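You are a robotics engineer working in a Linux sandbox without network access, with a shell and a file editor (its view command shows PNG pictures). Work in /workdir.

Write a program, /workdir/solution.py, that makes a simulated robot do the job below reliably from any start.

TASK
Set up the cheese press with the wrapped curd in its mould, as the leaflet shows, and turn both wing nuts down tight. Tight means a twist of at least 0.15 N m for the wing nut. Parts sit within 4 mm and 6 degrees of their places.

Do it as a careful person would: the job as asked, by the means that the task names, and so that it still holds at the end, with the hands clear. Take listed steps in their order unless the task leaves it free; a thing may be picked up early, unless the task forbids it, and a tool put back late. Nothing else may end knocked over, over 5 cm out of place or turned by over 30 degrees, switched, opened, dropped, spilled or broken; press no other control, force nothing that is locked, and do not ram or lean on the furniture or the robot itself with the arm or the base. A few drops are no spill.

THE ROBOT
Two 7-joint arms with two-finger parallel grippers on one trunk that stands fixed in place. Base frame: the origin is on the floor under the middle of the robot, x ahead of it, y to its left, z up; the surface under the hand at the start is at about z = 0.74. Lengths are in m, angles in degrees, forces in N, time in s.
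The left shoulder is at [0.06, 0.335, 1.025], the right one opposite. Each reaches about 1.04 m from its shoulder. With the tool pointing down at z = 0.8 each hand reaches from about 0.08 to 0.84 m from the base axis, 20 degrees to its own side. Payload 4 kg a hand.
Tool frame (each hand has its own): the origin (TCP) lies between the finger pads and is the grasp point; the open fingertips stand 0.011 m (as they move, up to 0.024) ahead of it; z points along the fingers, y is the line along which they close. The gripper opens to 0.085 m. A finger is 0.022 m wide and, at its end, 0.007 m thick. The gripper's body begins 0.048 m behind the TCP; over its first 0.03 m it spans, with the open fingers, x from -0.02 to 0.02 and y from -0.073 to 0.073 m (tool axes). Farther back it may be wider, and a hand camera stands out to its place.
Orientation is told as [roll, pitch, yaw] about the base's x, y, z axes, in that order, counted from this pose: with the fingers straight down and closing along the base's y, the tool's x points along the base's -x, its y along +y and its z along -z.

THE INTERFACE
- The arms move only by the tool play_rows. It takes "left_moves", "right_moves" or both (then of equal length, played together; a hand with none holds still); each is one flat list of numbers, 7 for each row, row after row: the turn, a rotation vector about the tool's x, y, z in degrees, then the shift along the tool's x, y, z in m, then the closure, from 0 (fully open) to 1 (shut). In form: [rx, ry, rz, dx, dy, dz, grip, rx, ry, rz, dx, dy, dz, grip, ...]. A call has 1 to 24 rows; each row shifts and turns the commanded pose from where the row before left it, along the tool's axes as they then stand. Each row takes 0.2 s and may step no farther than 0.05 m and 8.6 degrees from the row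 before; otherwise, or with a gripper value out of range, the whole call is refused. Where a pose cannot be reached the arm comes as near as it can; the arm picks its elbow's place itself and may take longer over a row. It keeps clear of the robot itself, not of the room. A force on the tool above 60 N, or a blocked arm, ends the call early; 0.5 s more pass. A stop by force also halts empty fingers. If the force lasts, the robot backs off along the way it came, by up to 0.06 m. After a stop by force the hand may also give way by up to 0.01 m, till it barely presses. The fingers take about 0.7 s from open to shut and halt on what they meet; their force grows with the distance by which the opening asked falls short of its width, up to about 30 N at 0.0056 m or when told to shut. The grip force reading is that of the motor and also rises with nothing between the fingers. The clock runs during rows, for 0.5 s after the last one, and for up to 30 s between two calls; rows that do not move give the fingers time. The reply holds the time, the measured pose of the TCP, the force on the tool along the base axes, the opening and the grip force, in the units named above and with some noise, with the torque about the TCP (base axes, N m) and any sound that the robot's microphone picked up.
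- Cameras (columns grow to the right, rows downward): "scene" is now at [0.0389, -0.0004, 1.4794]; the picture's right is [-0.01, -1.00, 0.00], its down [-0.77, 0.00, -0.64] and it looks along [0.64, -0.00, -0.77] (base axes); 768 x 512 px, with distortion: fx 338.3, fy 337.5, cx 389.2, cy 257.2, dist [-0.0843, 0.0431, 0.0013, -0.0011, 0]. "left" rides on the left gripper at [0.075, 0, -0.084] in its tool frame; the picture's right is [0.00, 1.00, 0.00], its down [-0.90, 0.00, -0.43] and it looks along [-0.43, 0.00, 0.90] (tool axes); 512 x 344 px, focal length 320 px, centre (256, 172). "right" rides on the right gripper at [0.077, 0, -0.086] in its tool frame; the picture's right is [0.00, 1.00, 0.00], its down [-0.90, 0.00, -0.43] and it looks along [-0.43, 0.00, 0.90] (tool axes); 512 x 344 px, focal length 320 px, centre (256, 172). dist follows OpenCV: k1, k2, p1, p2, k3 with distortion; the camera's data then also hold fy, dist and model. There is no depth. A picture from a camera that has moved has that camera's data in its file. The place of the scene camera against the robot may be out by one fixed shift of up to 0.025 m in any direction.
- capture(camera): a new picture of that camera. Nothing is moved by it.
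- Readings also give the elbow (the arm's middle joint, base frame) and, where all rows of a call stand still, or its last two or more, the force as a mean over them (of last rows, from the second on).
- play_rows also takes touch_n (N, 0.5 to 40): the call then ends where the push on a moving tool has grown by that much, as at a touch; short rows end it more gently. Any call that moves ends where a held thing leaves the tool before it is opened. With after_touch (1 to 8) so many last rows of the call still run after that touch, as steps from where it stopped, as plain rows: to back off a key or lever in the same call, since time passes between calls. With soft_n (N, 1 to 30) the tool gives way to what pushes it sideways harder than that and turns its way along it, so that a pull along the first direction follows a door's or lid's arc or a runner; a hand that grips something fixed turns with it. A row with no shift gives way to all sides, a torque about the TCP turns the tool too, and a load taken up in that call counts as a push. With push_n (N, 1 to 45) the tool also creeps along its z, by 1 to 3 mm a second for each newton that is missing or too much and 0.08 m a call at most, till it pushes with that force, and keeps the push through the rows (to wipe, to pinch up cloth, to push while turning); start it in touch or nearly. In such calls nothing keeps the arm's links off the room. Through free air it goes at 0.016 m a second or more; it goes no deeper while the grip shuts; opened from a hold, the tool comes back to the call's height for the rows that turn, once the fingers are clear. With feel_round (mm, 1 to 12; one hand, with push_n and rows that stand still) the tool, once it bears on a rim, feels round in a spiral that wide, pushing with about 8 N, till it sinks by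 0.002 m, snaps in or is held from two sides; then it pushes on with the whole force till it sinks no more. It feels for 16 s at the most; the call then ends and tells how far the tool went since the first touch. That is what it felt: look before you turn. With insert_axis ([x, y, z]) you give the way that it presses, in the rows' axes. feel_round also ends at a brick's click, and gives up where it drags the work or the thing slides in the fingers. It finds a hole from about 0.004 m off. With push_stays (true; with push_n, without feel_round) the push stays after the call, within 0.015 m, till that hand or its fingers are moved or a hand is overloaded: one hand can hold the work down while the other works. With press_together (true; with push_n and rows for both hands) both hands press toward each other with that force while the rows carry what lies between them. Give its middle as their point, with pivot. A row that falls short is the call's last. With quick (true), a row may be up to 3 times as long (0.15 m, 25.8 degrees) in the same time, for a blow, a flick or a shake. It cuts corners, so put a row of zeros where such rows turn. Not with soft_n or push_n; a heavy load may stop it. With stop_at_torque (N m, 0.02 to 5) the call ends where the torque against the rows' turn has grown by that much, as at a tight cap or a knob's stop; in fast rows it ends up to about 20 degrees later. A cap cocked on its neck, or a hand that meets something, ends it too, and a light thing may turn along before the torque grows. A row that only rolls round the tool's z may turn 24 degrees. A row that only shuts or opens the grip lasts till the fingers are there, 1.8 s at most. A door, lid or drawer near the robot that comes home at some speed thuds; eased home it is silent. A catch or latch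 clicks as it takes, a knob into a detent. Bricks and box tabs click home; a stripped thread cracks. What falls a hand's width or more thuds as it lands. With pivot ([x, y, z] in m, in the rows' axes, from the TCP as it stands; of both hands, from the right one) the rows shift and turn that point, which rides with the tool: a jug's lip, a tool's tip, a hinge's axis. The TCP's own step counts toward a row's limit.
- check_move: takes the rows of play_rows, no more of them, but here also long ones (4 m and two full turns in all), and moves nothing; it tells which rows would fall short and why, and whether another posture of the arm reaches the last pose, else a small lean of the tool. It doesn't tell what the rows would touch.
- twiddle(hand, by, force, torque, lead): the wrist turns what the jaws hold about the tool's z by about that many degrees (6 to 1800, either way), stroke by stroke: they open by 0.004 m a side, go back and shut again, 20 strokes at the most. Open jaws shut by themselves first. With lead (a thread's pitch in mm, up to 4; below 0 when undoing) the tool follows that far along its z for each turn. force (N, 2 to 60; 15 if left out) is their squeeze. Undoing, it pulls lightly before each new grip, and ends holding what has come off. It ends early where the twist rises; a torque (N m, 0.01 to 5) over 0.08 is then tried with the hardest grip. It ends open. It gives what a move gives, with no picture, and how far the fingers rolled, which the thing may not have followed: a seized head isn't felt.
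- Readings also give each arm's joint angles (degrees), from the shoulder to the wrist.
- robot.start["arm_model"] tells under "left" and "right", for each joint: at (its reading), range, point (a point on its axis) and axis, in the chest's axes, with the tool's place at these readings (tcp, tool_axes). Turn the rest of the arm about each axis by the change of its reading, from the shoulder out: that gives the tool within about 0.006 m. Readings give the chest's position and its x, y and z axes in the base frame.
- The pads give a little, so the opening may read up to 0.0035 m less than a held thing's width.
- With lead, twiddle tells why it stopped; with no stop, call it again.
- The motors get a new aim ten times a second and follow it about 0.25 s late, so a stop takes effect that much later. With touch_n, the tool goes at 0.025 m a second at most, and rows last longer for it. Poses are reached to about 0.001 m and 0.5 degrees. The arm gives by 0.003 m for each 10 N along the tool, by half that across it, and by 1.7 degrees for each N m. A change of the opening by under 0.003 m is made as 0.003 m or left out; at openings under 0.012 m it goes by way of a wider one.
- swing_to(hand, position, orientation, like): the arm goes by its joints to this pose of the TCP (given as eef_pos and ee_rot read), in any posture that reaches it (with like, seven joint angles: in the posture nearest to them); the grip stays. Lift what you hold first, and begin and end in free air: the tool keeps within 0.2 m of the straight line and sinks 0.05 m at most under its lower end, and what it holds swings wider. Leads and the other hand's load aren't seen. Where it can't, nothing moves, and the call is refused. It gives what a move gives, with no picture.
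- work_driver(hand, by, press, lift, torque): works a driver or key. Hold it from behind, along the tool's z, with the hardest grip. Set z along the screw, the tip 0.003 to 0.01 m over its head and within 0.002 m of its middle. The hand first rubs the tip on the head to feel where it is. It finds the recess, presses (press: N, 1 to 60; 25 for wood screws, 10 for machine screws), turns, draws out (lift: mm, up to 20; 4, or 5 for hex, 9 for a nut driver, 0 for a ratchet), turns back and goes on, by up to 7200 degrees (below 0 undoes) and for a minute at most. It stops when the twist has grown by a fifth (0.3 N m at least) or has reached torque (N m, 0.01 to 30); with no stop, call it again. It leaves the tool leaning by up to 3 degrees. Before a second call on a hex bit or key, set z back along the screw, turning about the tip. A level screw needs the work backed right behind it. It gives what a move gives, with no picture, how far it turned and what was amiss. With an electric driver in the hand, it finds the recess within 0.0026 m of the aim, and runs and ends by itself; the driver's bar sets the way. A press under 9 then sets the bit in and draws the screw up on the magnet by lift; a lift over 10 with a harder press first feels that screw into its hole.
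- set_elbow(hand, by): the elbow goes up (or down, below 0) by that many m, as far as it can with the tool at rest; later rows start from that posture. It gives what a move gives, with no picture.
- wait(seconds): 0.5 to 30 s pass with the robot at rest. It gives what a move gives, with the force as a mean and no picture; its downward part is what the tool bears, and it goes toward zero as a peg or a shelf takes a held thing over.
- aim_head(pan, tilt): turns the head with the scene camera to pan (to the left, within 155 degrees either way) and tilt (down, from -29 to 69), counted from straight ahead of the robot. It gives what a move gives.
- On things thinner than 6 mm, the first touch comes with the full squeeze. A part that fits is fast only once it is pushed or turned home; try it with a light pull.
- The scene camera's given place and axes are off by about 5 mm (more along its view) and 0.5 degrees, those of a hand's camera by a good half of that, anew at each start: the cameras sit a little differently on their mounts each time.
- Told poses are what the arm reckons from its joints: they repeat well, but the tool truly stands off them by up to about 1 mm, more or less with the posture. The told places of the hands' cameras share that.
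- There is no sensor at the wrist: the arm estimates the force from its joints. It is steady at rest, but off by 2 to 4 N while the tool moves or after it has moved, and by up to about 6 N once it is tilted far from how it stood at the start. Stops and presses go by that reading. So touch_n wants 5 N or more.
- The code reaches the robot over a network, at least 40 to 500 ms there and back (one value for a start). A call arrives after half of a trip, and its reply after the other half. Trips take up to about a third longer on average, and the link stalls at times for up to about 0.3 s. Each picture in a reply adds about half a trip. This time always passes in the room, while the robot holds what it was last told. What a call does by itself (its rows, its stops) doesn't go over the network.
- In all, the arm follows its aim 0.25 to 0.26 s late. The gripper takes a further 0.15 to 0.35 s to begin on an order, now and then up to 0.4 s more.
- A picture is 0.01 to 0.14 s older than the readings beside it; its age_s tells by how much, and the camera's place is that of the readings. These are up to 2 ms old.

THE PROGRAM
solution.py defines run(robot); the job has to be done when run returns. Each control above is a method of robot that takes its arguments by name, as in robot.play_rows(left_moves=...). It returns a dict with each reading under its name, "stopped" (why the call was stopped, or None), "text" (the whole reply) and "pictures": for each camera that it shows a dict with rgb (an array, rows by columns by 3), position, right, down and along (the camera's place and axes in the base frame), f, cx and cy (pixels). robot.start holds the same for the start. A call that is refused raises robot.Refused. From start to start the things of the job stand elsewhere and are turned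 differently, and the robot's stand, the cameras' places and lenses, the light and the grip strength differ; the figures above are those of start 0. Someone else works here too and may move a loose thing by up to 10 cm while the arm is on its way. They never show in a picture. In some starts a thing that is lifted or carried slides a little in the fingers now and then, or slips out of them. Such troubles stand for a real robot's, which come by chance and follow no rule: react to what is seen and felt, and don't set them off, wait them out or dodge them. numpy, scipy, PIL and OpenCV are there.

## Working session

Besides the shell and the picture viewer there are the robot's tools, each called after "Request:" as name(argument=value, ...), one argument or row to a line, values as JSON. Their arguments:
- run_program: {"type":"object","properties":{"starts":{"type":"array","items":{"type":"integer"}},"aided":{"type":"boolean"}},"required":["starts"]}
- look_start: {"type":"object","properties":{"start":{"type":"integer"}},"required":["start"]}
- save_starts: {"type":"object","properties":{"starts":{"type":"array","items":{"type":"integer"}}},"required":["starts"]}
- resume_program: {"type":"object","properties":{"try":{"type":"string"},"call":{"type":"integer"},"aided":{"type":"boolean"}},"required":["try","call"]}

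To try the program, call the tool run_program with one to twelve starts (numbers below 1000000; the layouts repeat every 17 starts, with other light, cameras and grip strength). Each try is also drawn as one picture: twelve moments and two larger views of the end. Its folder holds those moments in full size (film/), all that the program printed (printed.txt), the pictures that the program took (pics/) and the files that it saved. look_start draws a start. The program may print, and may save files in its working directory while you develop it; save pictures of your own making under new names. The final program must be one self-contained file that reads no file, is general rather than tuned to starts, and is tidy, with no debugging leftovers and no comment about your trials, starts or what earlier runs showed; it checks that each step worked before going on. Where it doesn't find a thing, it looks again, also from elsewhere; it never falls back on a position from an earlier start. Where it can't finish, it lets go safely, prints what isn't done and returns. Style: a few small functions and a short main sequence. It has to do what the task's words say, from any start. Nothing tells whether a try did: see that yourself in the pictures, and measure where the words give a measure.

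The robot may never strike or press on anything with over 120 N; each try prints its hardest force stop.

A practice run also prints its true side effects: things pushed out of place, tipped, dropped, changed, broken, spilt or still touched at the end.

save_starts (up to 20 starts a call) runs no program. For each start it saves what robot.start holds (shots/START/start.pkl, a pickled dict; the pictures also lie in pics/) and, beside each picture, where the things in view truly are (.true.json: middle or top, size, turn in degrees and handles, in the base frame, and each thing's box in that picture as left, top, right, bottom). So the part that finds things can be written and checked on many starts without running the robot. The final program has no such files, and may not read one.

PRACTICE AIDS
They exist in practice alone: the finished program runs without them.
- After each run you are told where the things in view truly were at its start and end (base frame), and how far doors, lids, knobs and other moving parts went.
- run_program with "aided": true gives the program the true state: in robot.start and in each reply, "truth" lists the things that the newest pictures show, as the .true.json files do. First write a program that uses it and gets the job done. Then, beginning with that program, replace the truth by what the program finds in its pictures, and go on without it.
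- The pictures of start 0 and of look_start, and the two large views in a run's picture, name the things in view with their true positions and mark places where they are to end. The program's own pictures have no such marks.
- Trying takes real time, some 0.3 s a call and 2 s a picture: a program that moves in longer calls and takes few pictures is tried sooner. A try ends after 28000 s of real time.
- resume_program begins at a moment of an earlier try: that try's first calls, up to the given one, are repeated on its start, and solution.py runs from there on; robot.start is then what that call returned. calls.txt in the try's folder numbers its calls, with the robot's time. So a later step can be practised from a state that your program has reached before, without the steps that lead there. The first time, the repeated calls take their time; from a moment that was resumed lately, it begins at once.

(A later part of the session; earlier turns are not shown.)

```bash
cd /workdir && cat mk.sh dev/tail.py dev/lib.py dev/sub.py dev/smoke.py; ls runs; ls start0/pics
```

```text
#!/bin/bash
# usage: mk.sh [final | experiment.py]
cd /workdir
cat src/[a-z]_*.py > solution.py
[ "$1" = final ] && exit 0
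cat dev/tail.py $1 >> solution.py
python -m py_compile solution.py


# ---- dev wrapper
import pickle, time, traceback, builtins, os
np.set_printoptions(precision=4, suppress=True, linewidth=200)
class Dev:
    elbow = None; top = 0; calls = 0; clock = 0; truth = []; pics = []; bench = None; t0 = time.time(); states = {}; last = None; cpu = 0
def log(*a):
    with open('log.txt', 'a') as f: builtins.print(f'[{Dev.calls} {Dev.clock:.0f}s p{len(Dev.pics)}]', *a, file=f)
def print(*a):
    log('PRINT', *a); builtins.print(f'[{Dev.calls}]', *(str(x)[:150] for x in a))
class Spy:
    def __init__(s, robot): s._r = robot; s.start = robot.start; s.Refused = robot.Refused
    def __getattr__(s, name):
        def call(**kw):
            Dev.calls += 1
            r = getattr(s._r, name)(**kw); Dev.clock = r.get('clock', Dev.clock); Dev.last = r
            if name == 'wait': Dev.last_wait = r
            if name == 'set_elbow': log('ELBOW', kw['hand'], Dev.elbow, '->', r['left_elbow'], 'wall', round(Dev.bench.arms[1].wall, 3), r['left_joint angles'], r['left_eef_pos'])
            if 'left_elbow' in r: Dev.elbow = r['left_elbow']; Dev.top = max(Dev.top, Dev.elbow[1])
            if name == 'capture': Dev.truth = r.get('truth', [])
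            if name == 'check_move' and 'fall short' in r['text']: log('SHORT', r['text'][:300])
            odd = [l for l in r['text'].split('\n') if l and not any(k in l for k in ('_eef', '_ee_', '_contact', '_torque:', '_gripper', '_joint', '_elbow', 'chest', 'head pan', 'clock', 'allow', 'mean force', 'every row', 'picture'))]
            if odd and name not in ('capture', 'check_move'): log('   ', name, ' | '.join(odd).replace('the force on the tool changed by as much as was asked', 'touch').split('; the commanded')[0][:300])
            return r
        return call
def vs(part):
    ts = [t for t in Dev.truth if t['name'].split()[-1] == part.kind]
    s = f'{part.kind} {part.T[:3, 3]} tilt {tilt(part.T):.1f} yaw {heading(part.T[:2, 0]):.1f}'
    if ts:
        t = min(ts, key=lambda t: length(part.centre - t['centre']))
        s += f" ERR {np.round(1000 * (part.centre - t['centre']), 1)} foot {1000 * (part.points()[:, 2].min() - t['foot_top_z'][0]):.1f} true tilt {t['tilt']} yaw {t['yaw']}"
    return s
def hook(owner, name, after):
    f = owner[name] if isinstance(owner, dict) else getattr(owner, name)
    def g(*a, **k):
        t = time.process_time(); r = f(*a, **k); after(r, time.process_time() - t, *a, **k); return r
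    g.__name__ = name
    owner.__setitem__(name, g) if isinstance(owner, dict) else setattr(owner, name, g)
G = globals()
def state():
    b = Dev.bench
    return dict(poses=[p.T for p in b.scene], press=[b.parts.index(p) for p in b.press], side=b.arm.side, offsets=[p.offset for p in b.parts],
                lens={s: a.lens for s, a in b.arms.items()}, mount={s: a.mount for s, a in b.arms.items()}, wall=b.arms[1].wall, opening={s: a.opening for s, a in b.arms.items()}, wood={s: a.wood for s, a in b.arms.items()}, clock=Dev.clock, calls=Dev.calls)
def on_look(v, dt, arm):
    Dev.pics.append(dict(arm=arm.name, T=arm.T, width=arm.width, told=v.told, f=v.f, truth=Dev.truth, state=state(), load=arm.load and Dev.bench.parts.index(arm.load)))
hook(Arm, 'look', on_look)
hook(Bench, '__init__', lambda r, dt, b, robot: setattr(Dev, 'bench', b))
hook(G, 'search', lambda r, dt, part, *a, **k: log(f'search {r:.2f} n{len(a[3])} {dt:.0f}s', vs(part)))
def on_fit(r, dt, bodies, views, motions, scene=(), arms=()):
    if motions.shape[1] == 2 and motions[5].any() or len(bodies) == 1 and bodies[0] is Dev.bench.arm.load: return
    if arms or (bodies and Dev.bench.press and bodies[0] is Dev.bench.base and len(bodies) == len(Dev.bench.press)) or len(views) == 1:
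        log(f'  fit {r:.2f} n{len(bodies)} v{len(views)}', vs(bodies[0]) if bodies else '', *(f'lens {a.name} {np.round(a.lens[:3, 3] * 1000, 1)} {np.round(turn_of(a.lens), 2)}' for a in arms))
hook(G, 'fit', on_fit)
def on_press_check(views, dt, b):
    for p in b.press[1:]: log(f'  press {match([(v, p) for v in views], b.scene):.2f} rel {np.round(1000 * apply(inverse(b.base.T), p.T[:3, 3]), 1)}', vs(p))
hook(Bench, 'check_press', on_press_check)
hook(G, 'seated', lambda r, dt, b, p: log('seated', r, np.round(1000 * apply(inverse(b.base.T), p.T[:3, 3]), 1), vs(p)) if length(p.T[:2, 3] - b.base.T[:2, 3]) < 0.1 else None)
def on_plan(way, dt, b, part, grips, ends):
    log(f'plan {part.kind} {dt:.0f}s', b.arm.name, *(() if not way else (f'grip {GRIPS[part.kind].index(way[0])}', *(f'| {T[:3, 3]} lean {lean(T):.0f} q {np.round(b.arm.posture(T)[0])}' for T in way[1:]))))
hook(G, 'plan', on_plan)
def force(arm): return np.array(Dev.last.get(arm.name + '_contact_force', []))
hook(Arm, 'lower', lambda r, dt, arm, T, **k: log(f'lower ends {1000 * r:.1f} above; z {arm.T[2, 3]:.4f} F {force(arm)} q {np.round(arm.joints)}'))
hook(Arm, 'jaw', lambda r, dt, arm, o: log(f'jaw {o:.4f} width {arm.width:.4f} gf {Dev.last.get(arm.name + "_gripper_force")}') if o < 0.084 else None)
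hook(Bench, 'check_hold', lambda r, dt, b, v: log(f'  hold {match([(v, b.arm.load)], b.scene):.2f}', vs(b.arm.load), np.round(1000 * b.arm.hold[:3, 3], 1), np.round(turn_of(b.arm.hold), 1), 'w', b.arm.width, 'gf', b.arm.squeeze))
def tr(kind, near=None):
    ts = [t for t in Dev.truth if t['name'].split()[-1] == kind]
    return min(ts, key=lambda t: length(near - t['centre']) if near is not None else 0) if ts else dict(yaw=np.nan, centre=[np.nan] * 3, tilt=np.nan)
hook(G, 'straddle', lambda r, dt, b, nut: log(f'straddle gap {1000 * r:.2f} wound {b.arm.wound():.0f}', vs(nut), 'base', tr('base')['centre'], tr('base')['yaw'], 'bar tilt', tr('bar')['tilt']))
hook(G, 'stroke', lambda r, dt, arm, nut, a: log(f'stroke {r:.0f}/{a:.0f} wound {arm.wound():.0f} w {arm.width} T {arm.T[:3, 3]} F {force(arm)} Tz {Dev.last[arm.name + "_torque"][2]} q3 {arm.joints[2]} true nut {tr("nut", nut.centre)["yaw"]} base {tr("base")["yaw"]}'))
hook(Arm, 'unfold', lambda r, dt, arm: log('UNFOLD', arm.name, arm.joints))
hook(G, 'put_down', lambda r, dt, b, e: log('put_down', b.arm.T[:3, 3], f'lean {lean(b.arm.T):.0f}'))
hook(G, 'report', lambda r, dt, b: log('FINAL', *(f"{p.kind} {np.round(1000 * apply(inverse(b.base.T), p.T[:3, 3]), 1)}" for p in b.press[1:])))
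hook(G, 'plan_shove', lambda r, dt, b, p: log('SHOVE', r[0][:3, 3], r[1][:3, 3]))
_persist = persist
def persist(bench, step, *what):
    Dev.states[Dev.calls] = state(); log('=====', step.__name__, *(getattr(w, 'kind', w) for w in what), 'real', round(time.time() - Dev.t0), 'cpu', round(time.process_time()))
    pickle.dump(dict(pics=Dev.pics, states=Dev.states, start={k: v for k, v in bench.arm.robot.start.items() if k != 'pictures'}), open('dev.pkl', 'wb'))
    return _persist(bench, step, *what)
def restore(robot, path, calls):
    D = pickle.load(open(path, 'rb')); S = D['states'][calls]
    robot.start = {**D['start'], **robot.start, 'pictures': {n: dict(position=[0, 0, 0]) for n in ('left', 'right')}}; Dev.calls = calls
    b = Bench(robot)
    for p, T in zip(b.scene, S['poses']): p.T = T
    for p, o in zip(b.parts, S['offsets']): p.offset = o
    for s, a in b.arms.items(): a.lens, a.opening, a.wood = S['lens'][s], S['opening'][s], S['wood'][s]
    for s, a in b.arms.items(): a.mount = S['mount'][s]
    b.press, b.arm, b.arms[1].wall = [b.parts[i] for i in S['press']], b.arms[S['side']], S['wall']
    return b
_run = run
def run(robot):
    spy = Spy(robot)
    try: G.get('experiment', _run)(spy)
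    except Exception:
        log(traceback.format_exc()); builtins.print(traceback.format_exc()[-600:])
    log('END elbow', Dev.top, 'real', round(time.time() - Dev.t0), 'cpu', round(time.process_time()))
    pickle.dump(dict(pics=Dev.pics, states=Dev.states, start={k: v for k, v in spy.start.items() if k != 'pictures'}), open('dev.pkl', 'wb'))
import json, pickle, sys, time, glob, os, types
SRC = ''.join(open(f).read() for f in sorted(glob.glob('/workdir/src/[a-h]_*.py')))
exec(compile(SRC, 'src', 'exec'))
np.set_printoptions(precision=4, suppress=True, linewidth=200)
def fake(name='right'): return types.SimpleNamespace(name=name, lens=np.eye(4), wood=np.zeros(2), T=np.eye(4), width=0.085, mount=None)
def cam_in_tool(x=0.077, z=-0.086):
    s = np.radians(25.5); return pose([x, 0, z], np.transpose([[0, 1, 0], [-np.cos(s), 0, -np.sin(s)], [-np.sin(s), 0, np.cos(s)]]))
def mkview(pic, arm, T=None, w=0.085):
    told = pose(pic['position'], np.transpose([pic[k] for k in ('right', 'down', 'along')]))
    arm.T = told @ inverse(pickle.load(open('/workdir/data/mount0.pkl','rb'))[arm.name]) if T is None else T; arm.width = w
    arm.mount = apply(inverse(arm.T), pic['position']); v = View(pic, arm); v.rgb = pic['rgb']; return v
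def loadview(path, arm, w=0.085):
    d = json.load(open(path + '.json')); d['rgb'] = cv2.imread(path + '.png')[:, :, ::-1].copy()
    v = mkview(d, arm, w=w); v.name = os.path.basename(path); return v
def overlay(v, bodies, others=(), crop=None, sc=3, size=None):
    im = cv2.resize(v.rgb[:, :, ::-1], None, fx=sc, fy=sc, interpolation=cv2.INTER_CUBIC)
    for b in bodies:
        offs = np.arange(-4, 5, dtype=np.float32) / 2
        P, _, m = v.edge_marks(b, [o for o in [*others, *bodies] if o is not b], offs)
        s = (m * np.exp(-0.5 * (offs / 1.2) ** 2)).max(1) if len(m) else []
        for p, k in zip(v.project(P), s): cv2.circle(im, tuple(int(x) for x in np.rint(((p + 0.5) * sc - 0.5) * 4)), 4, (255, 255, 0) if k > 0.4 else (0, 0, 255), -1, cv2.LINE_AA, 2)
    if crop is not None:
        c = v.project(crop.centre); r = size or 1.15 * crop.radius * v.f / length(v.T[:3, 3] - crop.centre)
        M = np.float32([[1, 0, (r - c[0]) * sc], [0, 1, (r - c[1]) * sc]]); im = cv2.warpAffine(im, M, (int(2 * r * sc),) * 2)
    return im
def sheet(ims, cols, cell=None, out='/workdir/pics/m.png', labels=None):
    if cell: ims = [cv2.resize(i, (cell, int(cell * i.shape[0] / i.shape[1])), interpolation=cv2.INTER_AREA) for i in ims]
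    for i, l in zip(ims, labels or []): cv2.putText(i, l, (3, 14), 0, 0.45, (255, 255, 255), 1)
    while len(ims) % cols: ims.append(np.zeros_like(ims[0]))
    cv2.imwrite(out, np.vstack([np.hstack(ims[i:i + cols]) for i in range(0, len(ims), cols)]))
def survey_data(i):
    D = pickle.load(open(f'/workdir/data/survey_{i}.pkl', 'rb')); arms = {n: fake(n) for n in ('left', 'right')}
    views = [mkview(e['pic'], arms[e['arm']], pose(e['p'], e['R']), e['w']) for e in D['log']]
    T = []
    for e in D['log']:
        for t in e['truth']:
            if not any(t['name'] == u['name'] and length(np.subtract(t['centre'], u['centre'])) < 0.005 for u in T): T.append(t)
    for t in T: t['kind'] = t['name'].split()[-1]
    return arms, views, T, D['start']
class Group:
    def __init__(s, bodies): s.bodies = bodies; s.T = np.eye(4); s.centre = np.mean([b.centre for b in bodies], 0); s.radius = 0.1
    def edges(s, eye):
        E = [b.edges(eye) for b in s.bodies]; return np.vstack([e[0] for e in E]), np.vstack([e[1] for e in E])
    def hides(s, p, eye, skin): return np.any([b.hides(p, eye, skin) for b in s.bodies], 0)
def true_body(t, step=3):
    return Body(SOLIDS[t['kind']], step, pose([*t['centre'][:2], t['foot_top_z'][0]]) @ turn(t['yaw'] * Z))
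def nopads(views):
    for v in views: v.pads.edges = lambda eye: (np.zeros((1,3)), np.array([X]))
def survey_cal(i, which=None):
    arms, views, T, s = survey_data(i); LL = pickle.load(open('/workdir/data/lenses.pkl', 'rb'))
    for n, a in arms.items(): a.lens = LL[(i, n, which) if which else (i, n)]
    return arms, views, T, s
def nut_pose(t, roll=0):
    return pose(t['centre']) @ turn(t['yaw'] * Z) @ turn(t['tilt'] * X) @ turn(roll * Z) @ pose([0, 0, -0.0115])
def with_pics(start): return {'pictures': {n: dict(position=np.add(start[n + '_eef_pos'], [-0.076, 0, 0.085])) for n in ('left', 'right')}, **start}
class Run:
    """Pictures and states of a try."""
    def __init__(s, name):
        s.dir = f'/workdir/runs/{name}'; s.D = pickle.load(open(s.dir + '/dev.pkl', 'rb')); s.P = s.D['pics']
        s.files = [f for f in sorted(glob.glob(s.dir + '/pics/*.png'), key=lambda f: int(os.path.basename(f).split('_')[0])) if not os.path.basename(f).startswith('000')]
    def bench(s, k):
        b = Bench(types.SimpleNamespace(start=with_pics(s.D['start']), Refused=KeyError)); S = s.P[k - 1]['state']
        for p, T in zip(b.scene, S['poses']): p.T = T if p is not b.scene[1] else p.T
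        for sd, a in b.arms.items(): a.mount = S.get('mount', {}).get(sd, np.array([0.076, 0, -0.085]))
        b.arms[1].wall = S.get('wall', 0.54)
        for p, o in zip(b.parts, S['offsets']): p.offset = o
        for sd, a in b.arms.items(): a.lens, a.opening, a.wood = S['lens'][sd], S['opening'][sd], S.get('wood', {}).get(sd, a.wood)
        b.press, b.arm = [b.parts[i] for i in S['press']], b.arms[S['side']]; b.arm.T = s.P[k - 1]['T']; b.arm.width = s.P[k - 1]['width']
        return b
    def view(s, k, b):
        e = s.P[k - 1]; arm = b.arms[1 if e['arm'] == 'left' else -1]; keep = arm.T, arm.width; arm.T, arm.width = e['T'], e['width']
        d = json.load(open(s.files[k - 1][:-4] + '.json')); d['rgb'] = cv2.imread(s.files[k - 1])[:, :, ::-1].copy()
        arm.mount = apply(inverse(arm.T), e['told'][:3, 3]); v = View(d, arm); v.rgb = d['rgb']; v.truth = e['truth']; v.tool = e['T']; arm.T, arm.width = keep
        assert length(v.told[:3, 3] - e['told'][:3, 3]) < 1e-3
        return v
    def truth(s, k, part):
        return min([t for t in s.P[k - 1]['truth'] if t['name'].split()[-1] == part.kind], key=lambda t: length(part.centre - t['centre']))
from scipy.spatial import cKDTree
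OFFS = np.arange(-8, 9, dtype=np.float32) / 2
def measure(view, body, others=(), width=1.0):
    P, rate, mark = view.edge_marks(body, others, OFFS)
    pull = mark * np.exp(-0.5 * (OFFS / width) ** 2)
    return P, rate, pull.sum(1) / (pull.sum(1) + 0.3), pull @ OFFS / (pull.sum(1) + 1e-9)
def param_rates(view, build, p, T, step, P, rate):
    J = []
    for k in range(len(p)):
        q = np.array(p, float); q[k] += 1e-3
        E = Body(build(q), step, T).edges(view.T[:3, 3])[0]
        d, i = cKDTree(E).query(P); J.append(np.where(d < 2e-5, ((E[i] - P) * rate).sum(1) / 1e-3, 0))
    return np.transpose(J)
def schur(Jg, Jl, w, r):
    A = Jl.T * w @ Jl + np.eye(Jl.shape[1]); B = Jl.T * w @ Jg
    return Jg.T * w @ Jg - B.T @ np.linalg.solve(A, B), Jg.T @ (w * r) - B.T @ np.linalg.solve(A, Jl.T @ (w * r))
def refit_dims(build, p, groups, step=1, rounds=(2, 1.5, 1.2, 1, 1, 0.8, 0.8, 0.8)):
    p = np.array(p, float); M = freedom(1.5, 3)
    for width in rounds:
        H, g, qs = np.eye(len(p)) * 2, np.zeros(len(p)), []
        for G in groups:
            body = Body(build(p), step, G['T']); qs.append(fit([body], G['views'], freedom(0.7, 2))); G['T'] = body.T
            Jg, Jl, W, Rr = [], [], [], []
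            for v in G['views']:
                P, rate, w, r = measure(v, body, (), width)
                Jg.append(param_rates(v, build, p, body.T, step, P, rate)); Jl.append(twist_rates(P, rate, body.centre) @ M); W.append(w); Rr.append(r)
            h, gg = schur(np.vstack(Jg), np.vstack(Jl), np.concatenate(W), np.concatenate(Rr)); H += h; g += gg
        p += 1.5 * np.linalg.solve(H, g); print(np.round(p, 2), np.round(qs, 2), flush=True)
    return p
def sub(f, *pairs):
    f='/workdir/src/'+f if '/' not in f else f
    s=open(f).read()
    for a,b in pairs:
        assert s.count(a)==1, (f,a,s.count(a))
        s=s.replace(a,b)
    open(f,'w').write(s)
def cut(f, a, b, new=''):
    f='/workdir/src/'+f if '/' not in f else f
    s=open(f).read(); i=s.index(a); j=s.index(b,i+1) if b else len(s)
    open(f,'w').write(s[:i]+new+s[j:])
"""Runs solution.py against a kinematic dummy with vision stubbed out: catches slips of the pen."""
import pickle, sys, os, types, time
os.makedirs('/tmp/smoke', exist_ok=True); os.chdir('/tmp/smoke'); os.path.exists('log.txt') and os.remove('log.txt')
layout = int(sys.argv[1]) if sys.argv[1:] else 0
exec(compile(open('/workdir/solution.py').read(), 'solution.py', 'exec'))
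D = pickle.load(open(f'/workdir/data/survey_{layout}.pkl', 'rb')); POSES = pickle.load(open(f'/workdir/data/poses_{layout}.pkl', 'rb'))
class Dummy:
    Refused = KeyError
    def __init__(s):
        s.start = {'pictures': {n: dict(position=np.add(D['start'][n + '_eef_pos'], [-0.076, 0, 0.085])) for n in ('left', 'right')}, **D['start']}; s.arms = {n: Arm(s, k) for n, k in (('left', 1), ('right', -1))}; s.T = {n: a.T for n, a in s.arms.items()}; s.w = dict(left=OPEN, right=OPEN); s.n = 0; s.turned = 0
    def reply(s, **more):
        r = dict(stopped=None, text='every row is in reach', clock=s.n, truth=[]); s.n += 1
        for n, T in s.T.items():
            a = B[0].arms[s.arms[n].side]; g = a.grip
            w = max(s.w[n], g.width) if g and s.w[n] <= g.squeeze + 1e-4 else s.w[n]
            r.update({f'{n}_eef_pos': T[:3, 3], f'{n}_ee_rot': Rotation.from_matrix(T[:3, :3] @ DOWN).as_euler('xyz', degrees=True), f'{n}_gripper_width': w, f'{n}_gripper_force': 20, f'{n}_joint angles': a.posture(T)[0], f'{n}_elbow': a.chain(a.posture(T)[0])[0][3], f'{n}_contact_force': [0, 0, 0], f'{n}_torque': [0, 0, 0]})
        return {**r, **more}
    def play_rows(s, **k):
        for n in s.T:
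            rows = np.reshape(k.get(n + '_moves', []), (-1, 7)); assert len(rows) <= 24
            for row in rows:
                assert length(row[:3]) <= 8.6 and length(row[3:6]) <= .05 and 0 <= row[6] <= 1, row
                s.T[n] = s.T[n] @ pose(row[3:6], turn(row[:3])[:3, :3]); s.w[n] = OPEN * (1 - row[6])
        return s.reply()
    def twiddle(s, hand, by, **k):
        s.turned += 1; s.w[hand] = 0.028; s.T[hand] = s.T[hand] @ turn((by if s.turned < 4 else 5) * Z)
        return s.reply(text='stopped: the twist at the wrist rose to the torque asked for' * (s.turned > 3), **{'fingers rolled': by if s.turned < 4 else 5})
    def check_move(s, **k): return dict(text='every row is in reach')
    def wait(s, seconds): return s.reply()
    def set_elbow(s, hand, by): return s.reply()
    def swing_to(s, hand, position, orientation, like):
        s.T[hand] = pose(position, Rotation.from_euler('xyz', orientation, degrees=True).as_matrix() @ DOWN); return s.reply()
    def capture(s, camera): return dict(pictures={camera: D['log'][0]['pic']}, text='', truth=[])
B = []; _init = Bench.__init__
def init(b, r): _init(b, r); B.append(b)
Bench.__init__ = init
def find_all(b):
    for p, T in zip(b.scene, POSES):
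        if p not in b.press and p is not b.scene[1]: p.T = T
    b.set_fences(); b.arms[1].wall = b.board.T[1, 3] + 0.6
Bench.find_all = find_all
def fit(bodies, views, *a, **k): return 0.7
def match(*a): return 0.7
def refine(p, *a): return 0.7
def search(p, *a):
    if p.kind == 'nut' and p.T[2, 3] < .8: p.T = p.resting(p.T, .749)
    if p.kind == 'nut' and 8 < tilt(p.T) < 40: p.T = p.resting(upright(p.T), .749)
    return 0.7
_stroke = stroke
def stroke(arm, nut, a):
    r = _stroke(arm, nut, a); arm.grip.width = 0.0166 if B[0].height(nut) < 0.1421 else 0.018
    return r
_take = take_hub
def take_hub(arm): GRIPS['nut'][0].width = 0.018; return _take(arm)
def clutter(*a): return 0
t0 = time.time(); d = Dummy(); run(d); sys.stdout.write(f'done {d.n} {time.time() - t0:.0f}s\n')
002_start7
003_start0
004_start0
005_start0
006_start0
007_start0
008_start0
009_start0
010_start0
011_start0
012_start0
013_start0
014_start0
015_start0
016_start0
017_start0
019_start0
020_start1
020_start10
020_start11
020_start12
020_start2
020_start3
020_start4
020_start5
020_start6
020_start7
020_start8
020_start9
021_start13
021_start14
021_start15
021_start16
022_start0
023_start18
023_start19
023_start20
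023_start21
023_start22
023_start24
023_start25
023_start27
023_start30
023_start31
023_start32
023_start33
024_start34
024_start39
024_start40
024_start41
024_start42
024_start43
024_start45
024_start46
024_start47
024_start48
024_start49
024_start50
000_left.json
000_left.png
000_right.json
000_right.png
000_scene.json
000_scene.png
```

View /workdir/start0/pics/000_scene.png

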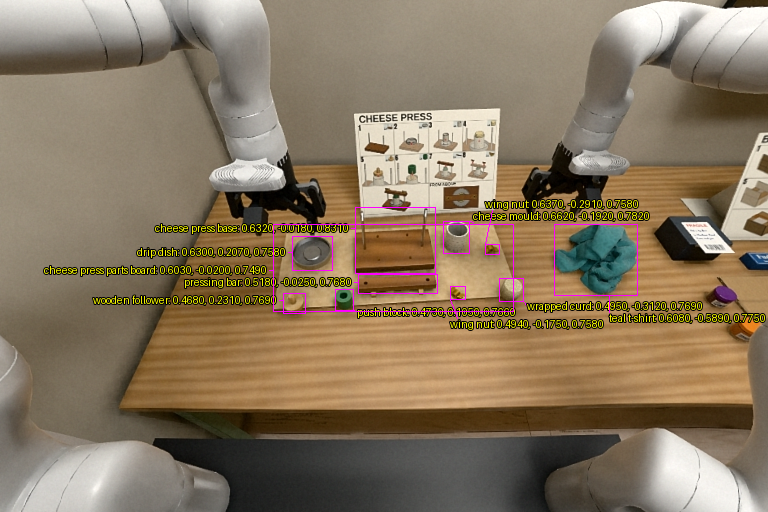

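```bash
cd /workdir && grep -n -E "=====|PRINT|lens|FINAL" runs/024_start39/log.txt | cut -c1-260 | head -70
```

```text
1:[0 0s p0] ===== look_round real 0 cpu 1
2:[30 33s p6]   fit 0.84 n0 v6  lens left [ 0.5  0.  -4. ] [-0.25  0.19 -0.01]
3:[56 59s p12]   fit 0.87 n0 v6  lens right [-0.2  0.9  3.6] [ 0.03  0.1  -0.17]
5:[59 65s p12]   fit 0.72 n1 v12 board [ 0.6028 -0.0747  0.738 ] tilt 0.0 yaw 89.4 ERR [-1.2 -0.7 -1.5] foot -2.0 true tilt 0 yaw -91.0 lens right [-0.7  0.9  3.6] [ 0.01  0.33 -0.19] lens left [ 0.9  0.2 -4.1] [-0.17  0.02  0.01]
15:[59 65s p12] ===== place_base real 453 cpu 71
25:[91 139s p17] PRINT Mishap: stopped in row 11 (right hand): the held thing left the tool; the commanded pose is now the measured one
27:[121 169s p23]   fit 0.86 n0 v6  lens right [-0.4  0.9  3.4] [-0.03  0.17 -0.2 ]
28:[123 173s p23] PRINT Mishap: the way is blocked
32:[154 205s p29]   fit 0.84 n0 v6  lens left [ 0.5 -0.  -4. ] [-0.28  0.16  0.02]
33:[183 233s p35]   fit 0.85 n0 v6  lens right [-0.4  0.9  3.4] [-0.    0.17 -0.17]
35:[186 239s p35]   fit 0.74 n1 v12 board [ 0.6028 -0.0749  0.7384] tilt 0.0 yaw -90.6 ERR [-1.2 -0.9 -1.1] foot -1.6 true tilt 0 yaw -91.0 lens right [-0.7  0.8  3.4] [-0.02  0.36 -0.18] lens left [ 0.8  0.2 -4.1] [-0.16  0.02  0.02]
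59:[240 349s p44]   fit 0.52 n1 v4 base [ 0.322  -0.2063  0.7398] tilt 0.0 yaw -97.1 ERR [4.  0.7 0. ] foot -0.2 true tilt 0 yaw 80.0 lens right [-0.4  1.6  3.4] [ 0.4   0.05 -0.22]
60:[240 349s p44] ===== put_on dish real 846 cpu 120
62:[262 379s p48]   fit 0.77 n1 v4 base [ 0.3176 -0.2068  0.74  ] tilt 0.0 yaw -99.7 ERR [-0.4  0.2  0.2] foot 0.0 true tilt 0 yaw 80.0 lens left [ 0.5  0.2 -4.1] [-0.14  0.1   0.  ]
78:[329 465s p59]   fit 0.76 n1 v4 base [ 0.3175 -0.2068  0.7407] tilt 0.0 yaw -99.7 ERR [-0.5  0.2  0.9] foot 0.7 true tilt 0 yaw 80.0 lens left [ 0.6  0.  -4.3] [-0.22  0.08 -0.01]
80:[329 465s p59] ===== put_on mould real 1004 cpu 130
82:[347 492s p63]   fit 0.76 n1 v4 base [ 0.3185 -0.2063  0.7409] tilt 0.0 yaw -99.7 ERR [0.5 0.7 1.1] foot 0.9 true tilt 0 yaw 80.0 lens right [-0.3  1.   3.6] [ 0.09  0.03 -0.2 ]
100:[409 577s p74]   fit 0.75 n1 v4 base [ 0.3186 -0.2063  0.7407] tilt 0.0 yaw -99.7 ERR [0.6 0.7 0.9] foot 0.7 true tilt 0 yaw 80.0 lens right [-0.2  1.1  3.7] [ 0.11  0.04 -0.2 ]
103:[409 577s p74] ===== put_on curd real 1152 cpu 139
119:[471 664s p85]   fit 0.76 n1 v4 base [ 0.3186 -0.2063  0.7406] tilt 0.0 yaw -99.7 ERR [0.6 0.7 0.8] foot 0.6 true tilt 0 yaw 80.0 lens right [-0.3  1.2  3.6] [ 0.14  0.04 -0.15]
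123:[471 664s p85] ===== put_on follower real 1272 cpu 149
125:[492 694s p89]   fit 0.75 n1 v4 base [ 0.3176 -0.207   0.7406] tilt 0.0 yaw -99.7 ERR [-0.4  0.   0.8] foot 0.6 true tilt 0 yaw 80.0 lens left [ 0.7  0.1 -4.3] [-0.18  0.06  0.  ]
146:[558 778s p100]   fit 0.75 n1 v4 base [ 0.3177 -0.2069  0.7401] tilt 0.0 yaw -99.7 ERR [-0.3  0.1  0.3] foot 0.1 true tilt 0 yaw 80.0 lens left [ 0.6  0.  -4.1] [-0.24  0.09  0.02]
151:[558 778s p100] ===== put_on block real 1432 cpu 159
162:[590 831s p105] PRINT Mishap: stopped in row 19 (left hand): the arm was blocked (upper arm on something outside); the commanded pose is now the measured one
195:[629 876s p111]   fit 0.83 n0 v6  lens left [ 0.6 -0.  -4. ] [-0.27  0.11  0.02]
211:[657 903s p117]   fit 0.86 n0 v6  lens right [-0.3  1.1  3.7] [ 0.08  0.12 -0.19]
214:[659 907s p117]   fit 0.77 n1 v12 board [ 0.6028 -0.0747  0.738 ] tilt 0.0 yaw -90.6 ERR [-1.2 -0.7 -1.5] foot -2.0 true tilt 0 yaw -91.0 lens right [-0.8  0.9  3.8] [-0.01  0.36 -0.2 ] lens left [ 0.8  0.2 -4.1] [-0.13  0.03  0.03]
228:[675 930s p121]   fit 0.75 n1 v4 base [ 0.3187 -0.2063  0.7407] tilt 0.0 yaw -99.7 ERR [0.7 0.7 0.9] foot 0.7 true tilt 0 yaw 80.0 lens right [-0.4  1.1  3.7] [ 0.09  0.07 -0.18]
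245:[695 958s p125]   fit 0.76 n1 v4 base [ 0.3174 -0.2071  0.7406] tilt 0.0 yaw -99.7 ERR [-0.6 -0.1  0.8] foot 0.6 true tilt 0 yaw 80.0 lens left [ 0.6 -0.  -4. ] [-0.22  0.06  0.  ]
309:[760 1045s p136]   fit 0.75 n1 v4 base [ 0.3174 -0.207   0.7408] tilt 0.0 yaw -99.7 ERR [-0.6 -0.   1. ] foot 0.8 true tilt 0 yaw 80.0 lens left [ 0.6  0.1 -4.1] [-0.21  0.07  0.01]
315:[760 1045s p136] ===== put_on bar real 1780 cpu 182
326:[778 1073s p140]   fit 0.75 n1 v4 base [ 0.3186 -0.2064  0.7406] tilt 0.0 yaw -99.7 ERR [0.6 0.6 0.8] foot 0.6 true tilt 0 yaw 80.0 lens right [-0.3  1.1  3.7] [ 0.1   0.07 -0.21]
360:[808 1118s p145] PRINT Mishap: stopped in row 5 (right hand): the held thing left the tool; the commanded pose is now the measured one
378:[837 1148s p151]   fit 0.86 n0 v6  lens right [-0.3  0.9  3.6] [ 0.02  0.14 -0.18]
394:[865 1176s p157]   fit 0.83 n0 v6  lens left [ 0.5 -0.1 -4. ] [-0.3   0.16  0.01]
397:[867 1181s p157]   fit 0.77 n1 v12 board [ 0.6026 -0.0751  0.7381] tilt 0.0 yaw -90.6 ERR [-1.4 -1.1 -1.4] foot -1.9 true tilt 0 yaw -91.0 lens right [-0.9  0.9  3.7] [-0.02  0.42 -0.21] lens left [ 0.7  0.2 -4.1] [-0.16  0.06  0.01]
413:[886 1213s p161]   fit 0.75 n1 v4 base [ 0.3175 -0.207   0.7404] tilt 0.0 yaw -99.7 ERR [-0.5  0.   0.6] foot 0.4 true tilt 0 yaw 80.0 lens left [ 0.7  0.1 -4.1] [-0.23  0.06 -0.01]
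430:[905 1241s p165]   fit 0.74 n1 v4 base [ 0.3186 -0.2063  0.7407] tilt 0.0 yaw -99.7 ERR [0.6 0.7 0.9] foot 0.7 true tilt 0 yaw 80.0 lens right [-0.4  1.1  3.6] [ 0.08  0.07 -0.17]
492:[967 1327s p176]   fit 0.74 n1 v4 base [ 0.3186 -0.2063  0.7413] tilt 0.0 yaw -99.8 ERR [0.6 0.7 1.5] foot 1.3 true tilt 0 yaw 80.0 lens right [-0.2  1.1  3.3] [ 0.06  0.03 -0.17]
499:[967 1327s p176] ===== put_on nut real 2136 cpu 210
597:[1068 1474s p192]   fit 0.73 n1 v4 base [ 0.3186 -0.2062  0.7407] tilt 0.0 yaw -99.6 ERR [0.6 0.8 0.9] foot 0.7 true tilt 0 yaw 80.0 lens right [-0.4  1.2  3.7] [ 0.1   0.07 -0.21]
605:[1068 1474s p192] ===== put_on nut real 2337 cpu 222
732:[1196 1662s p213]   fit 0.74 n1 v4 base [ 0.3182 -0.2062  0.7406] tilt 0.0 yaw -99.8 ERR [0.2 0.8 0.8] foot 0.6 true tilt 0 yaw 80.0 lens right [-0.4  1.2  3.7] [ 0.14  0.1  -0.24]
741:[1196 1662s p213] ===== run_down nut real 2609 cpu 243
754:[1216 1690s p217]   fit 0.75 n1 v4 base [ 0.3173 -0.207   0.7404] tilt 0.0 yaw -99.7 ERR [-0.7 -0.   0.6] foot 0.4 true tilt 0 yaw 80.0 lens left [ 0.6  0.1 -4.1] [-0.19  0.06 -0.  ]
885:[1292 1878s p219] ===== run_down nut real 3021 cpu 248
1008:[1368 2058s p221] ===== tighten nut real 3384 cpu 250
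1177:[1502 2215s p257]   fit 0.73 n1 v4 base [ 0.3173 -0.2067  0.7408] tilt 0.0 yaw -99.9 ERR [-0.7 -0.7  1. ] foot 0.8 true tilt 0 yaw 80.0 lens left [ 0.6  0.  -4. ] [-0.22  0.08 -0.  ]
1186:[1502 2215s p257] ===== tighten nut real 3814 cpu 264
1253:[1561 2290s p270]   fit 0.71 n1 v4 base [ 0.3172 -0.2067  0.7404] tilt 0.0 yaw -100.0 ERR [-0.8 -0.7  0.6] foot 0.4 true tilt 0 yaw 80.0 lens left [ 0.6  0.  -4.2] [-0.25  0.07  0.03]
1271:[1563 2299s p270] PRINT Not done: the curd is not in its place
1272:[1563 2299s p270] FINAL dish [ 0.7  0.5 27. ] mould [ 1.3  1.1 29.5] curd [ 4.   2.7 37. ] follower [ 1.8  1.9 75.5] block [ 2.1  0.9 90.1] bar [ -1.1  -0.4 124. ] nut [-78.1   0.1 141. ] nut [ 78.   -0.5 142.2]
```

```bash
cd /workdir && grep -n -E "=====|PRINT|FINAL|bar" runs/024_start34/log.txt | cut -c1-220 | sed -n 1,60p; cat dev/t21.py dev/t31.py dev/exp1.py
```

```text
1:[0 0s p0] ===== look_round real 0 cpu 0
7:[58 61s p12] search 0.86 n7 9s bar [ 0.5169 -0.0252  0.7592] tilt 0.0 yaw 93.3 ERR [-1.1 -0.2  0.2] foot 0.2 true tilt 0 yaw -87.0
15:[58 61s p12] ===== place_base real 406 cpu 71
31:[115 173s p21] ===== put_on dish real 548 cpu 75
43:[166 246s p30] PRINT Mishap: stopped in row 2 (left hand): the held thing left the tool; the commanded pose is now the measured one
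49:[228 308s p42] search 0.90 n7 1s bar [ 0.5174 -0.025   0.7599] tilt 0.0 yaw 93.3 ERR [-0.6 -0.   0.9] foot 0.9 true tilt 0 yaw -87.0
79:[329 469s p61] ===== put_on mould real 1004 cpu 157
102:[414 582s p76] ===== put_on curd real 1153 cpu 165
112:[445 628s p81] PRINT Mishap: stopped in row 1 (right hand): the held thing left the tool; the commanded pose is now the measured one
120:[510 695s p93] search 0.90 n9 1s bar [ 0.5171 -0.0251  0.7592] tilt 0.0 yaw 93.3 ERR [-0.9 -0.1  0.2] foot 0.2 true tilt 0 yaw -87.0
153:[610 829s p112] ===== put_on follower real 1484 cpu 188
179:[694 939s p127] ===== put_on block real 1628 cpu 198
201:[756 1018s p138] ===== put_on bar real 1739 cpu 206
209:[789 1068s p145] search 0.89 n14 0s bar [ 0.5174 -0.0247  0.7597] tilt 0.0 yaw 93.4 ERR [-0.6  0.3  0.7] foot 0.7 true tilt 0 yaw -87.0
210:[789 1068s p145] plan bar 0s right grip 0 | [ 0.5164 -0.0078  0.7883] lean 0 q [ 15.  56. -40.  80.  39.  58.  31.] | [0.326  0.0424 0.8928] lean 0 q [ 29.  36. -40.  97.  26.  58.   6.]
212:[794 1075s p146]   fit 0.84 n1 v1 bar [ 0.5176 -0.0254  0.7597] tilt 0.0 yaw 93.4 ERR [-0.4 -0.4  0.7] foot 0.7 true tilt 0 yaw -87.0
216:[802 1086s p147]   hold 0.83 bar [ 0.5167 -0.0253  0.7746] tilt 0.5 yaw 93.6 ERR [-0.3 -0.3  0.6] foot 0.9 true tilt 0 yaw -87.0 [-17.7   0.1  28.4] [179.3  -0.4  -0.7] w 0.032 gf 34.4
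218:[806 1092s p147] PRINT Mishap: stopped in row 4 (right hand): the held thing left the tool; the commanded pose is now the measured one
224:[864 1151s p159] search 0.52 n12 8s bar [ 0.4573 -0.0011  0.7349] tilt 0.0 yaw 93.6 ERR [ 33.3  13.9 -12.1] foot -5.1 true tilt 90 yaw -88.0
234:[893 1197s p166] search 0.35 n14 3s bar [ 0.4573 -0.0011  0.7349] tilt 0.0 yaw 93.6 ERR [ 33.3  13.9 -12.1] foot -5.1 true tilt 90 yaw -88.0
235:[893 1197s p166] search 0.35 n11 4s bar [ 0.4573 -0.0011  0.7349] tilt 0.0 yaw 93.6 ERR [ 33.3  13.9 -12.1] foot -5.1 true tilt 90 yaw -88.0
236:[893 1197s p166] search 0.35 n14 6s bar [ 0.4573 -0.0011  0.7349] tilt 0.0 yaw 93.6 ERR [ 33.3  13.9 -12.1] foot -5.1 true tilt 90 yaw -88.0
237:[893 1197s p166] search 0.35 n11 6s bar [ 0.4573 -0.0011  0.7349] tilt 0.0 yaw 93.6 ERR [ 33.3  13.9 -12.1] foot -5.1 true tilt 90 yaw -88.0
238:[893 1197s p166] PRINT Mishap: the bar was not found
243:[947 1270s p178] search 0.49 n12 10s bar [ 0.4258 -0.0182  0.7581] tilt 0.0 yaw 91.5 ERR [ 1.8 -3.2 11.1] foot 18.1 true tilt 90 yaw -88.0
244:[947 1270s p178] search 0.53 n9 12s bar [0.742  0.0645 0.7511] tilt 8.0 yaw 93.6 ERR [317.3  78.4   4. ] foot -0.9 true tilt 90 yaw -88.0
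261:[996 1360s p189] search 0.35 n14 4s bar [0.7477 0.0402 0.7514] tilt 3.5 yaw 93.3 ERR [324.2  55.2   4.4] foot 10.4 true tilt 90 yaw -88.0
262:[996 1360s p189] search 0.35 n11 4s bar [0.7477 0.0402 0.7514] tilt 3.5 yaw 93.3 ERR [324.2  55.2   4.4] foot 10.4 true tilt 90 yaw -88.0
263:[996 1360s p189] plan bar 0s left
264:[996 1360s p189] plan bar 0s left
268:[1015 1398s p192] search 0.45 n14 4s bar [0.7443 0.0395 0.7486] tilt 2.9 yaw 93.4 ERR [320.8  54.6   1.6] foot 7.7 true tilt 90 yaw -88.0
269:[1015 1398s p192] search 0.45 n11 4s bar [0.7443 0.0396 0.7486] tilt 2.9 yaw 93.4 ERR [320.8  54.6   1.6] foot 7.8 true tilt 90 yaw -88.0
270:[1015 1398s p192] plan bar 0s left
271:[1015 1398s p192] plan bar 0s left
275:[1034 1435s p195] search 0.47 n14 4s bar [0.7435 0.0518 0.7481] tilt 6.8 yaw 93.4 ERR [320.5  66.8   1.1] foot 6.0 true tilt 90 yaw -88.0
276:[1034 1435s p195] search 0.47 n11 4s bar [0.7435 0.0518 0.7481] tilt 6.8 yaw 93.4 ERR [320.5  66.8   1.1] foot 6.0 true tilt 90 yaw -88.0
277:[1034 1435s p195] plan bar 0s left
278:[1034 1435s p195] plan bar 0s left
282:[1053 1473s p198] search 0.39 n14 4s bar [0.7434 0.0508 0.749 ] tilt 2.9 yaw 93.4 ERR [319.9  65.9   2. ] foot 7.9 true tilt 90 yaw -88.0
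283:[1053 1473s p198] search 0.42 n11 4s bar [0.7439 0.0465 0.7551] tilt 6.1 yaw 93.4 ERR [320.9  61.7   8. ] foot 12.5 true tilt 90 yaw -88.0
284:[1053 1473s p198] plan bar 0s left
285:[1053 1473s p198] plan bar 0s left
289:[1072 1512s p201] search 0.46 n14 4s bar [0.7453 0.0253 0.7548] tilt 2.2 yaw 93.4 ERR [321.6  40.5   7.8] foot 12.5 true tilt 90 yaw -88.0
290:[1072 1512s p201] search 0.46 n11 4s bar [0.7453 0.0254 0.7549] tilt 2.2 yaw 93.4 ERR [321.6  40.6   7.9] foot 12.7 true tilt 90 yaw -88.0
291:[1072 1512s p201] plan bar 0s left
292:[1072 1512s p201] plan bar 0s left
296:[1091 1550s p204] search 0.44 n14 4s bar [0.7445 0.0392 0.7489] tilt 0.9 yaw 93.3 ERR [320.7  54.2   1.8] foot 8.5 true tilt 90 yaw -88.0
297:[1091 1550s p204] search 0.44 n11 3s bar [0.7445 0.0392 0.7489] tilt 1.0 yaw 93.3 ERR [320.7  54.2   1.9] foot 8.5 true tilt 90 yaw -88.0
298:[1091 1550s p204] plan bar 0s left
299:[1091 1550s p204] plan bar 0s left
310:[1114 1591s p208] PRINT Mishap: the bar is not in its place
315:[1171 1649s p220] search 0.49 n12 11s bar [0.7437 0.0403 0.7463] tilt 6.8 yaw 93.5 ERR [319.   54.5  -0.7] foot -3.4 true tilt 90 yaw -88.0
316:[1171 1649s p220] search 0.38 n9 8s bar [0.7439 0.0416 0.7448] tilt 9.4 yaw 93.9 ERR [319.2  55.3  -2.3] foot -9.9 true tilt 90 yaw -88.0
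333:[1221 1736s p231] search 0.36 n14 4s bar [0.7464 0.0607 0.7504] tilt 3.3 yaw 93.3 ERR [322.9  75.8   3.4] foot 8.6 true tilt 90 yaw -88.0
334:[1221 1736s p231] search 0.36 n11 4s bar [0.7464 0.0607 0.7504] tilt 3.3 yaw 93.3 ERR [322.9  75.8   3.4] foot 8.6 true tilt 90 yaw -88.0
335:[1221 1736s p231] plan bar 0s left
336:[1221 1736s p231] plan bar 0s left
340:[1240 1774s p234] search 0.44 n14 4s bar [0.7432 0.0579 0.7477] tilt 6.9 yaw 93.4 ERR [320.3  73.    0.6] foot 5.8 true tilt 90 yaw -88.0
341:[1240 1774s p234] search 0.44 n11 4s bar [0.7432 0.0566 0.7476] tilt 7.0 yaw 93.4 ERR [320.3  71.7   0.5] foot 5.4 true tilt 90 yaw -88.0
342:[1240 1774s p234] plan bar 0s left
exec(open('/workdir/dev/t17.py').read().split("if __name__")[0])
def d(b,p,way,t0):
    if not way: return f'{p.kind}: NONE {time.time()-t0:.0f}s'
    g,s,e=way
    return f"{p.kind[:3]}{b.arm.name[0].upper()} g{GRIPS[p.kind].index(g)} l{lean(s):.0f}/{lean(e):.0f} e{effort(b,s,(g.wide,g.width),p):.0f}/{effort(b,e,(g.loose,g.width),p):.0f} {time.time()-t0:.0f}s"
for i in map(int, sys.argv[1:]):
    b,T=fakebench(i); out=[]
    b.arm=b.arms[side_of(b,b.base,0)]; t0=time.time()
    way=plan(b,b.base,GRIPS['base'],near_robot(b,b.base)); out.append(d(b,b.base,way,t0))
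    b.base.T=upright(way[2]@inverse(way[1])@b.base.T); b.press=[b.base]; out.append(f'at {b.base.T[0,3]:.2f},{b.base.T[1,3]:.2f}')
    for p in b.parts[1:]:
        b.arm=b.arms[side_of(b,p,0)]
        for k in range(3):
            t0=time.time(); way=plan(b,p,GRIPS[p.kind][:1],on_press(b,p))
            if way: out.append(d(b,p,way,t0)); break
            way=plan(b,p,GRIPS[p.kind],on_board(b,p)); out.append('*'+d(b,p,way,t0))
            if not way: break
            p.T=way[2]@inverse(way[1])@p.T; out[-1]+=f' t{tilt(p.T):.0f}'
            p.T=p.resting(moved(upright(p.T),spin=90*round(tilt(p.T)/90)*unit(swing_between(Z,p.T[:3,2]))),.749)
        p.T=b.seat(p,HEIGHTS[p.kind][0]*MM); b.press.append(p)
    print(i,' | '.join(out),flush=True)
import sys; sys.path.insert(0,'dev')
from lib import *
import collections
res=collections.defaultdict(list); ims=collections.defaultdict(list)
runs=sys.argv[1:] or [f'023_start{s}' for s in (18,19,20,21,22,24,25,27,30,31,32,33)]
for name in runs:
    r=Run(name); hold=None
    for k,e in enumerate(r.P,1):
        if e['load'] is None: hold=None; continue
        b=r.bench(k); v=r.view(k,b); d=b.parts[e['load']]; arm=b.arm
        if hold is not None: d.T=arm.T@hold
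        arm.load=d; arm.holds=lambda: True
        fq=[]; f0=globals()['fit']
        try: b.check_hold(v)
        except Trouble: print('trouble',name,k,d.kind)
        hold=inverse(arm.T)@d.T; q=match([(v,d)],b.scene)
        try: t=r.truth(k,d)
        except ValueError: continue
        err=1000*(d.centre-t['centre']); res[d.kind].append([*err,tilt(d.T)-t['tilt'],q])
        if length(err)>3 or abs(tilt(d.T)-t['tilt'])>3: print(name,k,d.kind,np.round(err,1),round(tilt(d.T),1),t['tilt'],round(q,2))
        if len(ims[d.kind])<2 and name[-2:] in ('20','27')[len(ims[d.kind])] : ims[d.kind].append(overlay(v,[d],b.scene,sc=2)[130:,230:800].copy())
for kind,a in res.items():
    a=np.array(a); print(kind,len(a),'med',np.round(np.median(a,0),2),'mad',np.round(1.48*np.median(abs(a-np.median(a,0)),0),2),'minq',np.sort(a[:,4])[:3])
sheet([i for k in ('dish','mould','curd','follower','block','bar') for i in ims[k]],4,450)


def tighten(bench, attempt):
    arm = bench.arm
    mode = int(abs(arm.robot.start['left_eef_pos'][0]) * 1e4) % 2
    for rnd in range(5):
        nut = bench.nuts[rnd % 2]
        gap = straddle(bench, nut)
        y0, twiddling, hits = tr('base')['yaw'], mode != (rnd > 2), 0
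        for k in range(max(int(gap / PITCH * 8), 1) if rnd == 0 else 16):
            if twiddling:
                if arm.wound() > 75:
                    arm.jaw(WIDE_OF_WINGS); arm.twist(-180, PITCH)
                before = arm.T
                reply = arm.robot.twiddle(hand=arm.name, by=45, force=30, torque=TIGHT, lead=1.25)
                resisted = arm.note(reply) or 'rose' in reply['text']; arm.opening = arm.width
            else:
                _, resisted = stroke(arm, 45)
                before = arm.T
            view = arm.look(); tz = Dev.last_wait[arm.name + '_torque'][2]
            twin = bench.base.at(bench.base.T); q = fit([twin], [view], freedom((3, 3, 0), (0, 0, 3)), [b for b in bench.scene if b is not bench.base])
            n, b = tr('nut', nut.centre), tr('base')
            log(f"TIGHT r{rnd} {'twiddle' if twiddling else 'own'} {'RESISTED' if resisted else ''} roll {turn_of(inverse(before) @ arm.T)[2]:.0f} wound {arm.wound():.0f} lag {wrap(n['yaw'] - heading(arm.T[:, 0]), 180):.0f} nut yaw {n['yaw']} z {n['centre'][2]} w {arm.width} Tz {tz} z {arm.T[2, 3]:.4f} base {b['centre'][:2]} {b['yaw']} seen {q:.2f} {heading(twin.T[:, 0]) - heading(bench.base.T[:, 0]):.1f}")
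            hits += bool(resisted)
            if hits == 2 or abs(wrap(b['yaw'] - y0)) > 3: break
        arm.jaw(WIDE_OF_WINGS)
        if abs(wrap(tr('base')['yaw'] - y0)) > 1: bench.check_press()
    bench.check_press()
    log('FINAL', [seated(bench, p) for p in bench.parts[1:]])
```

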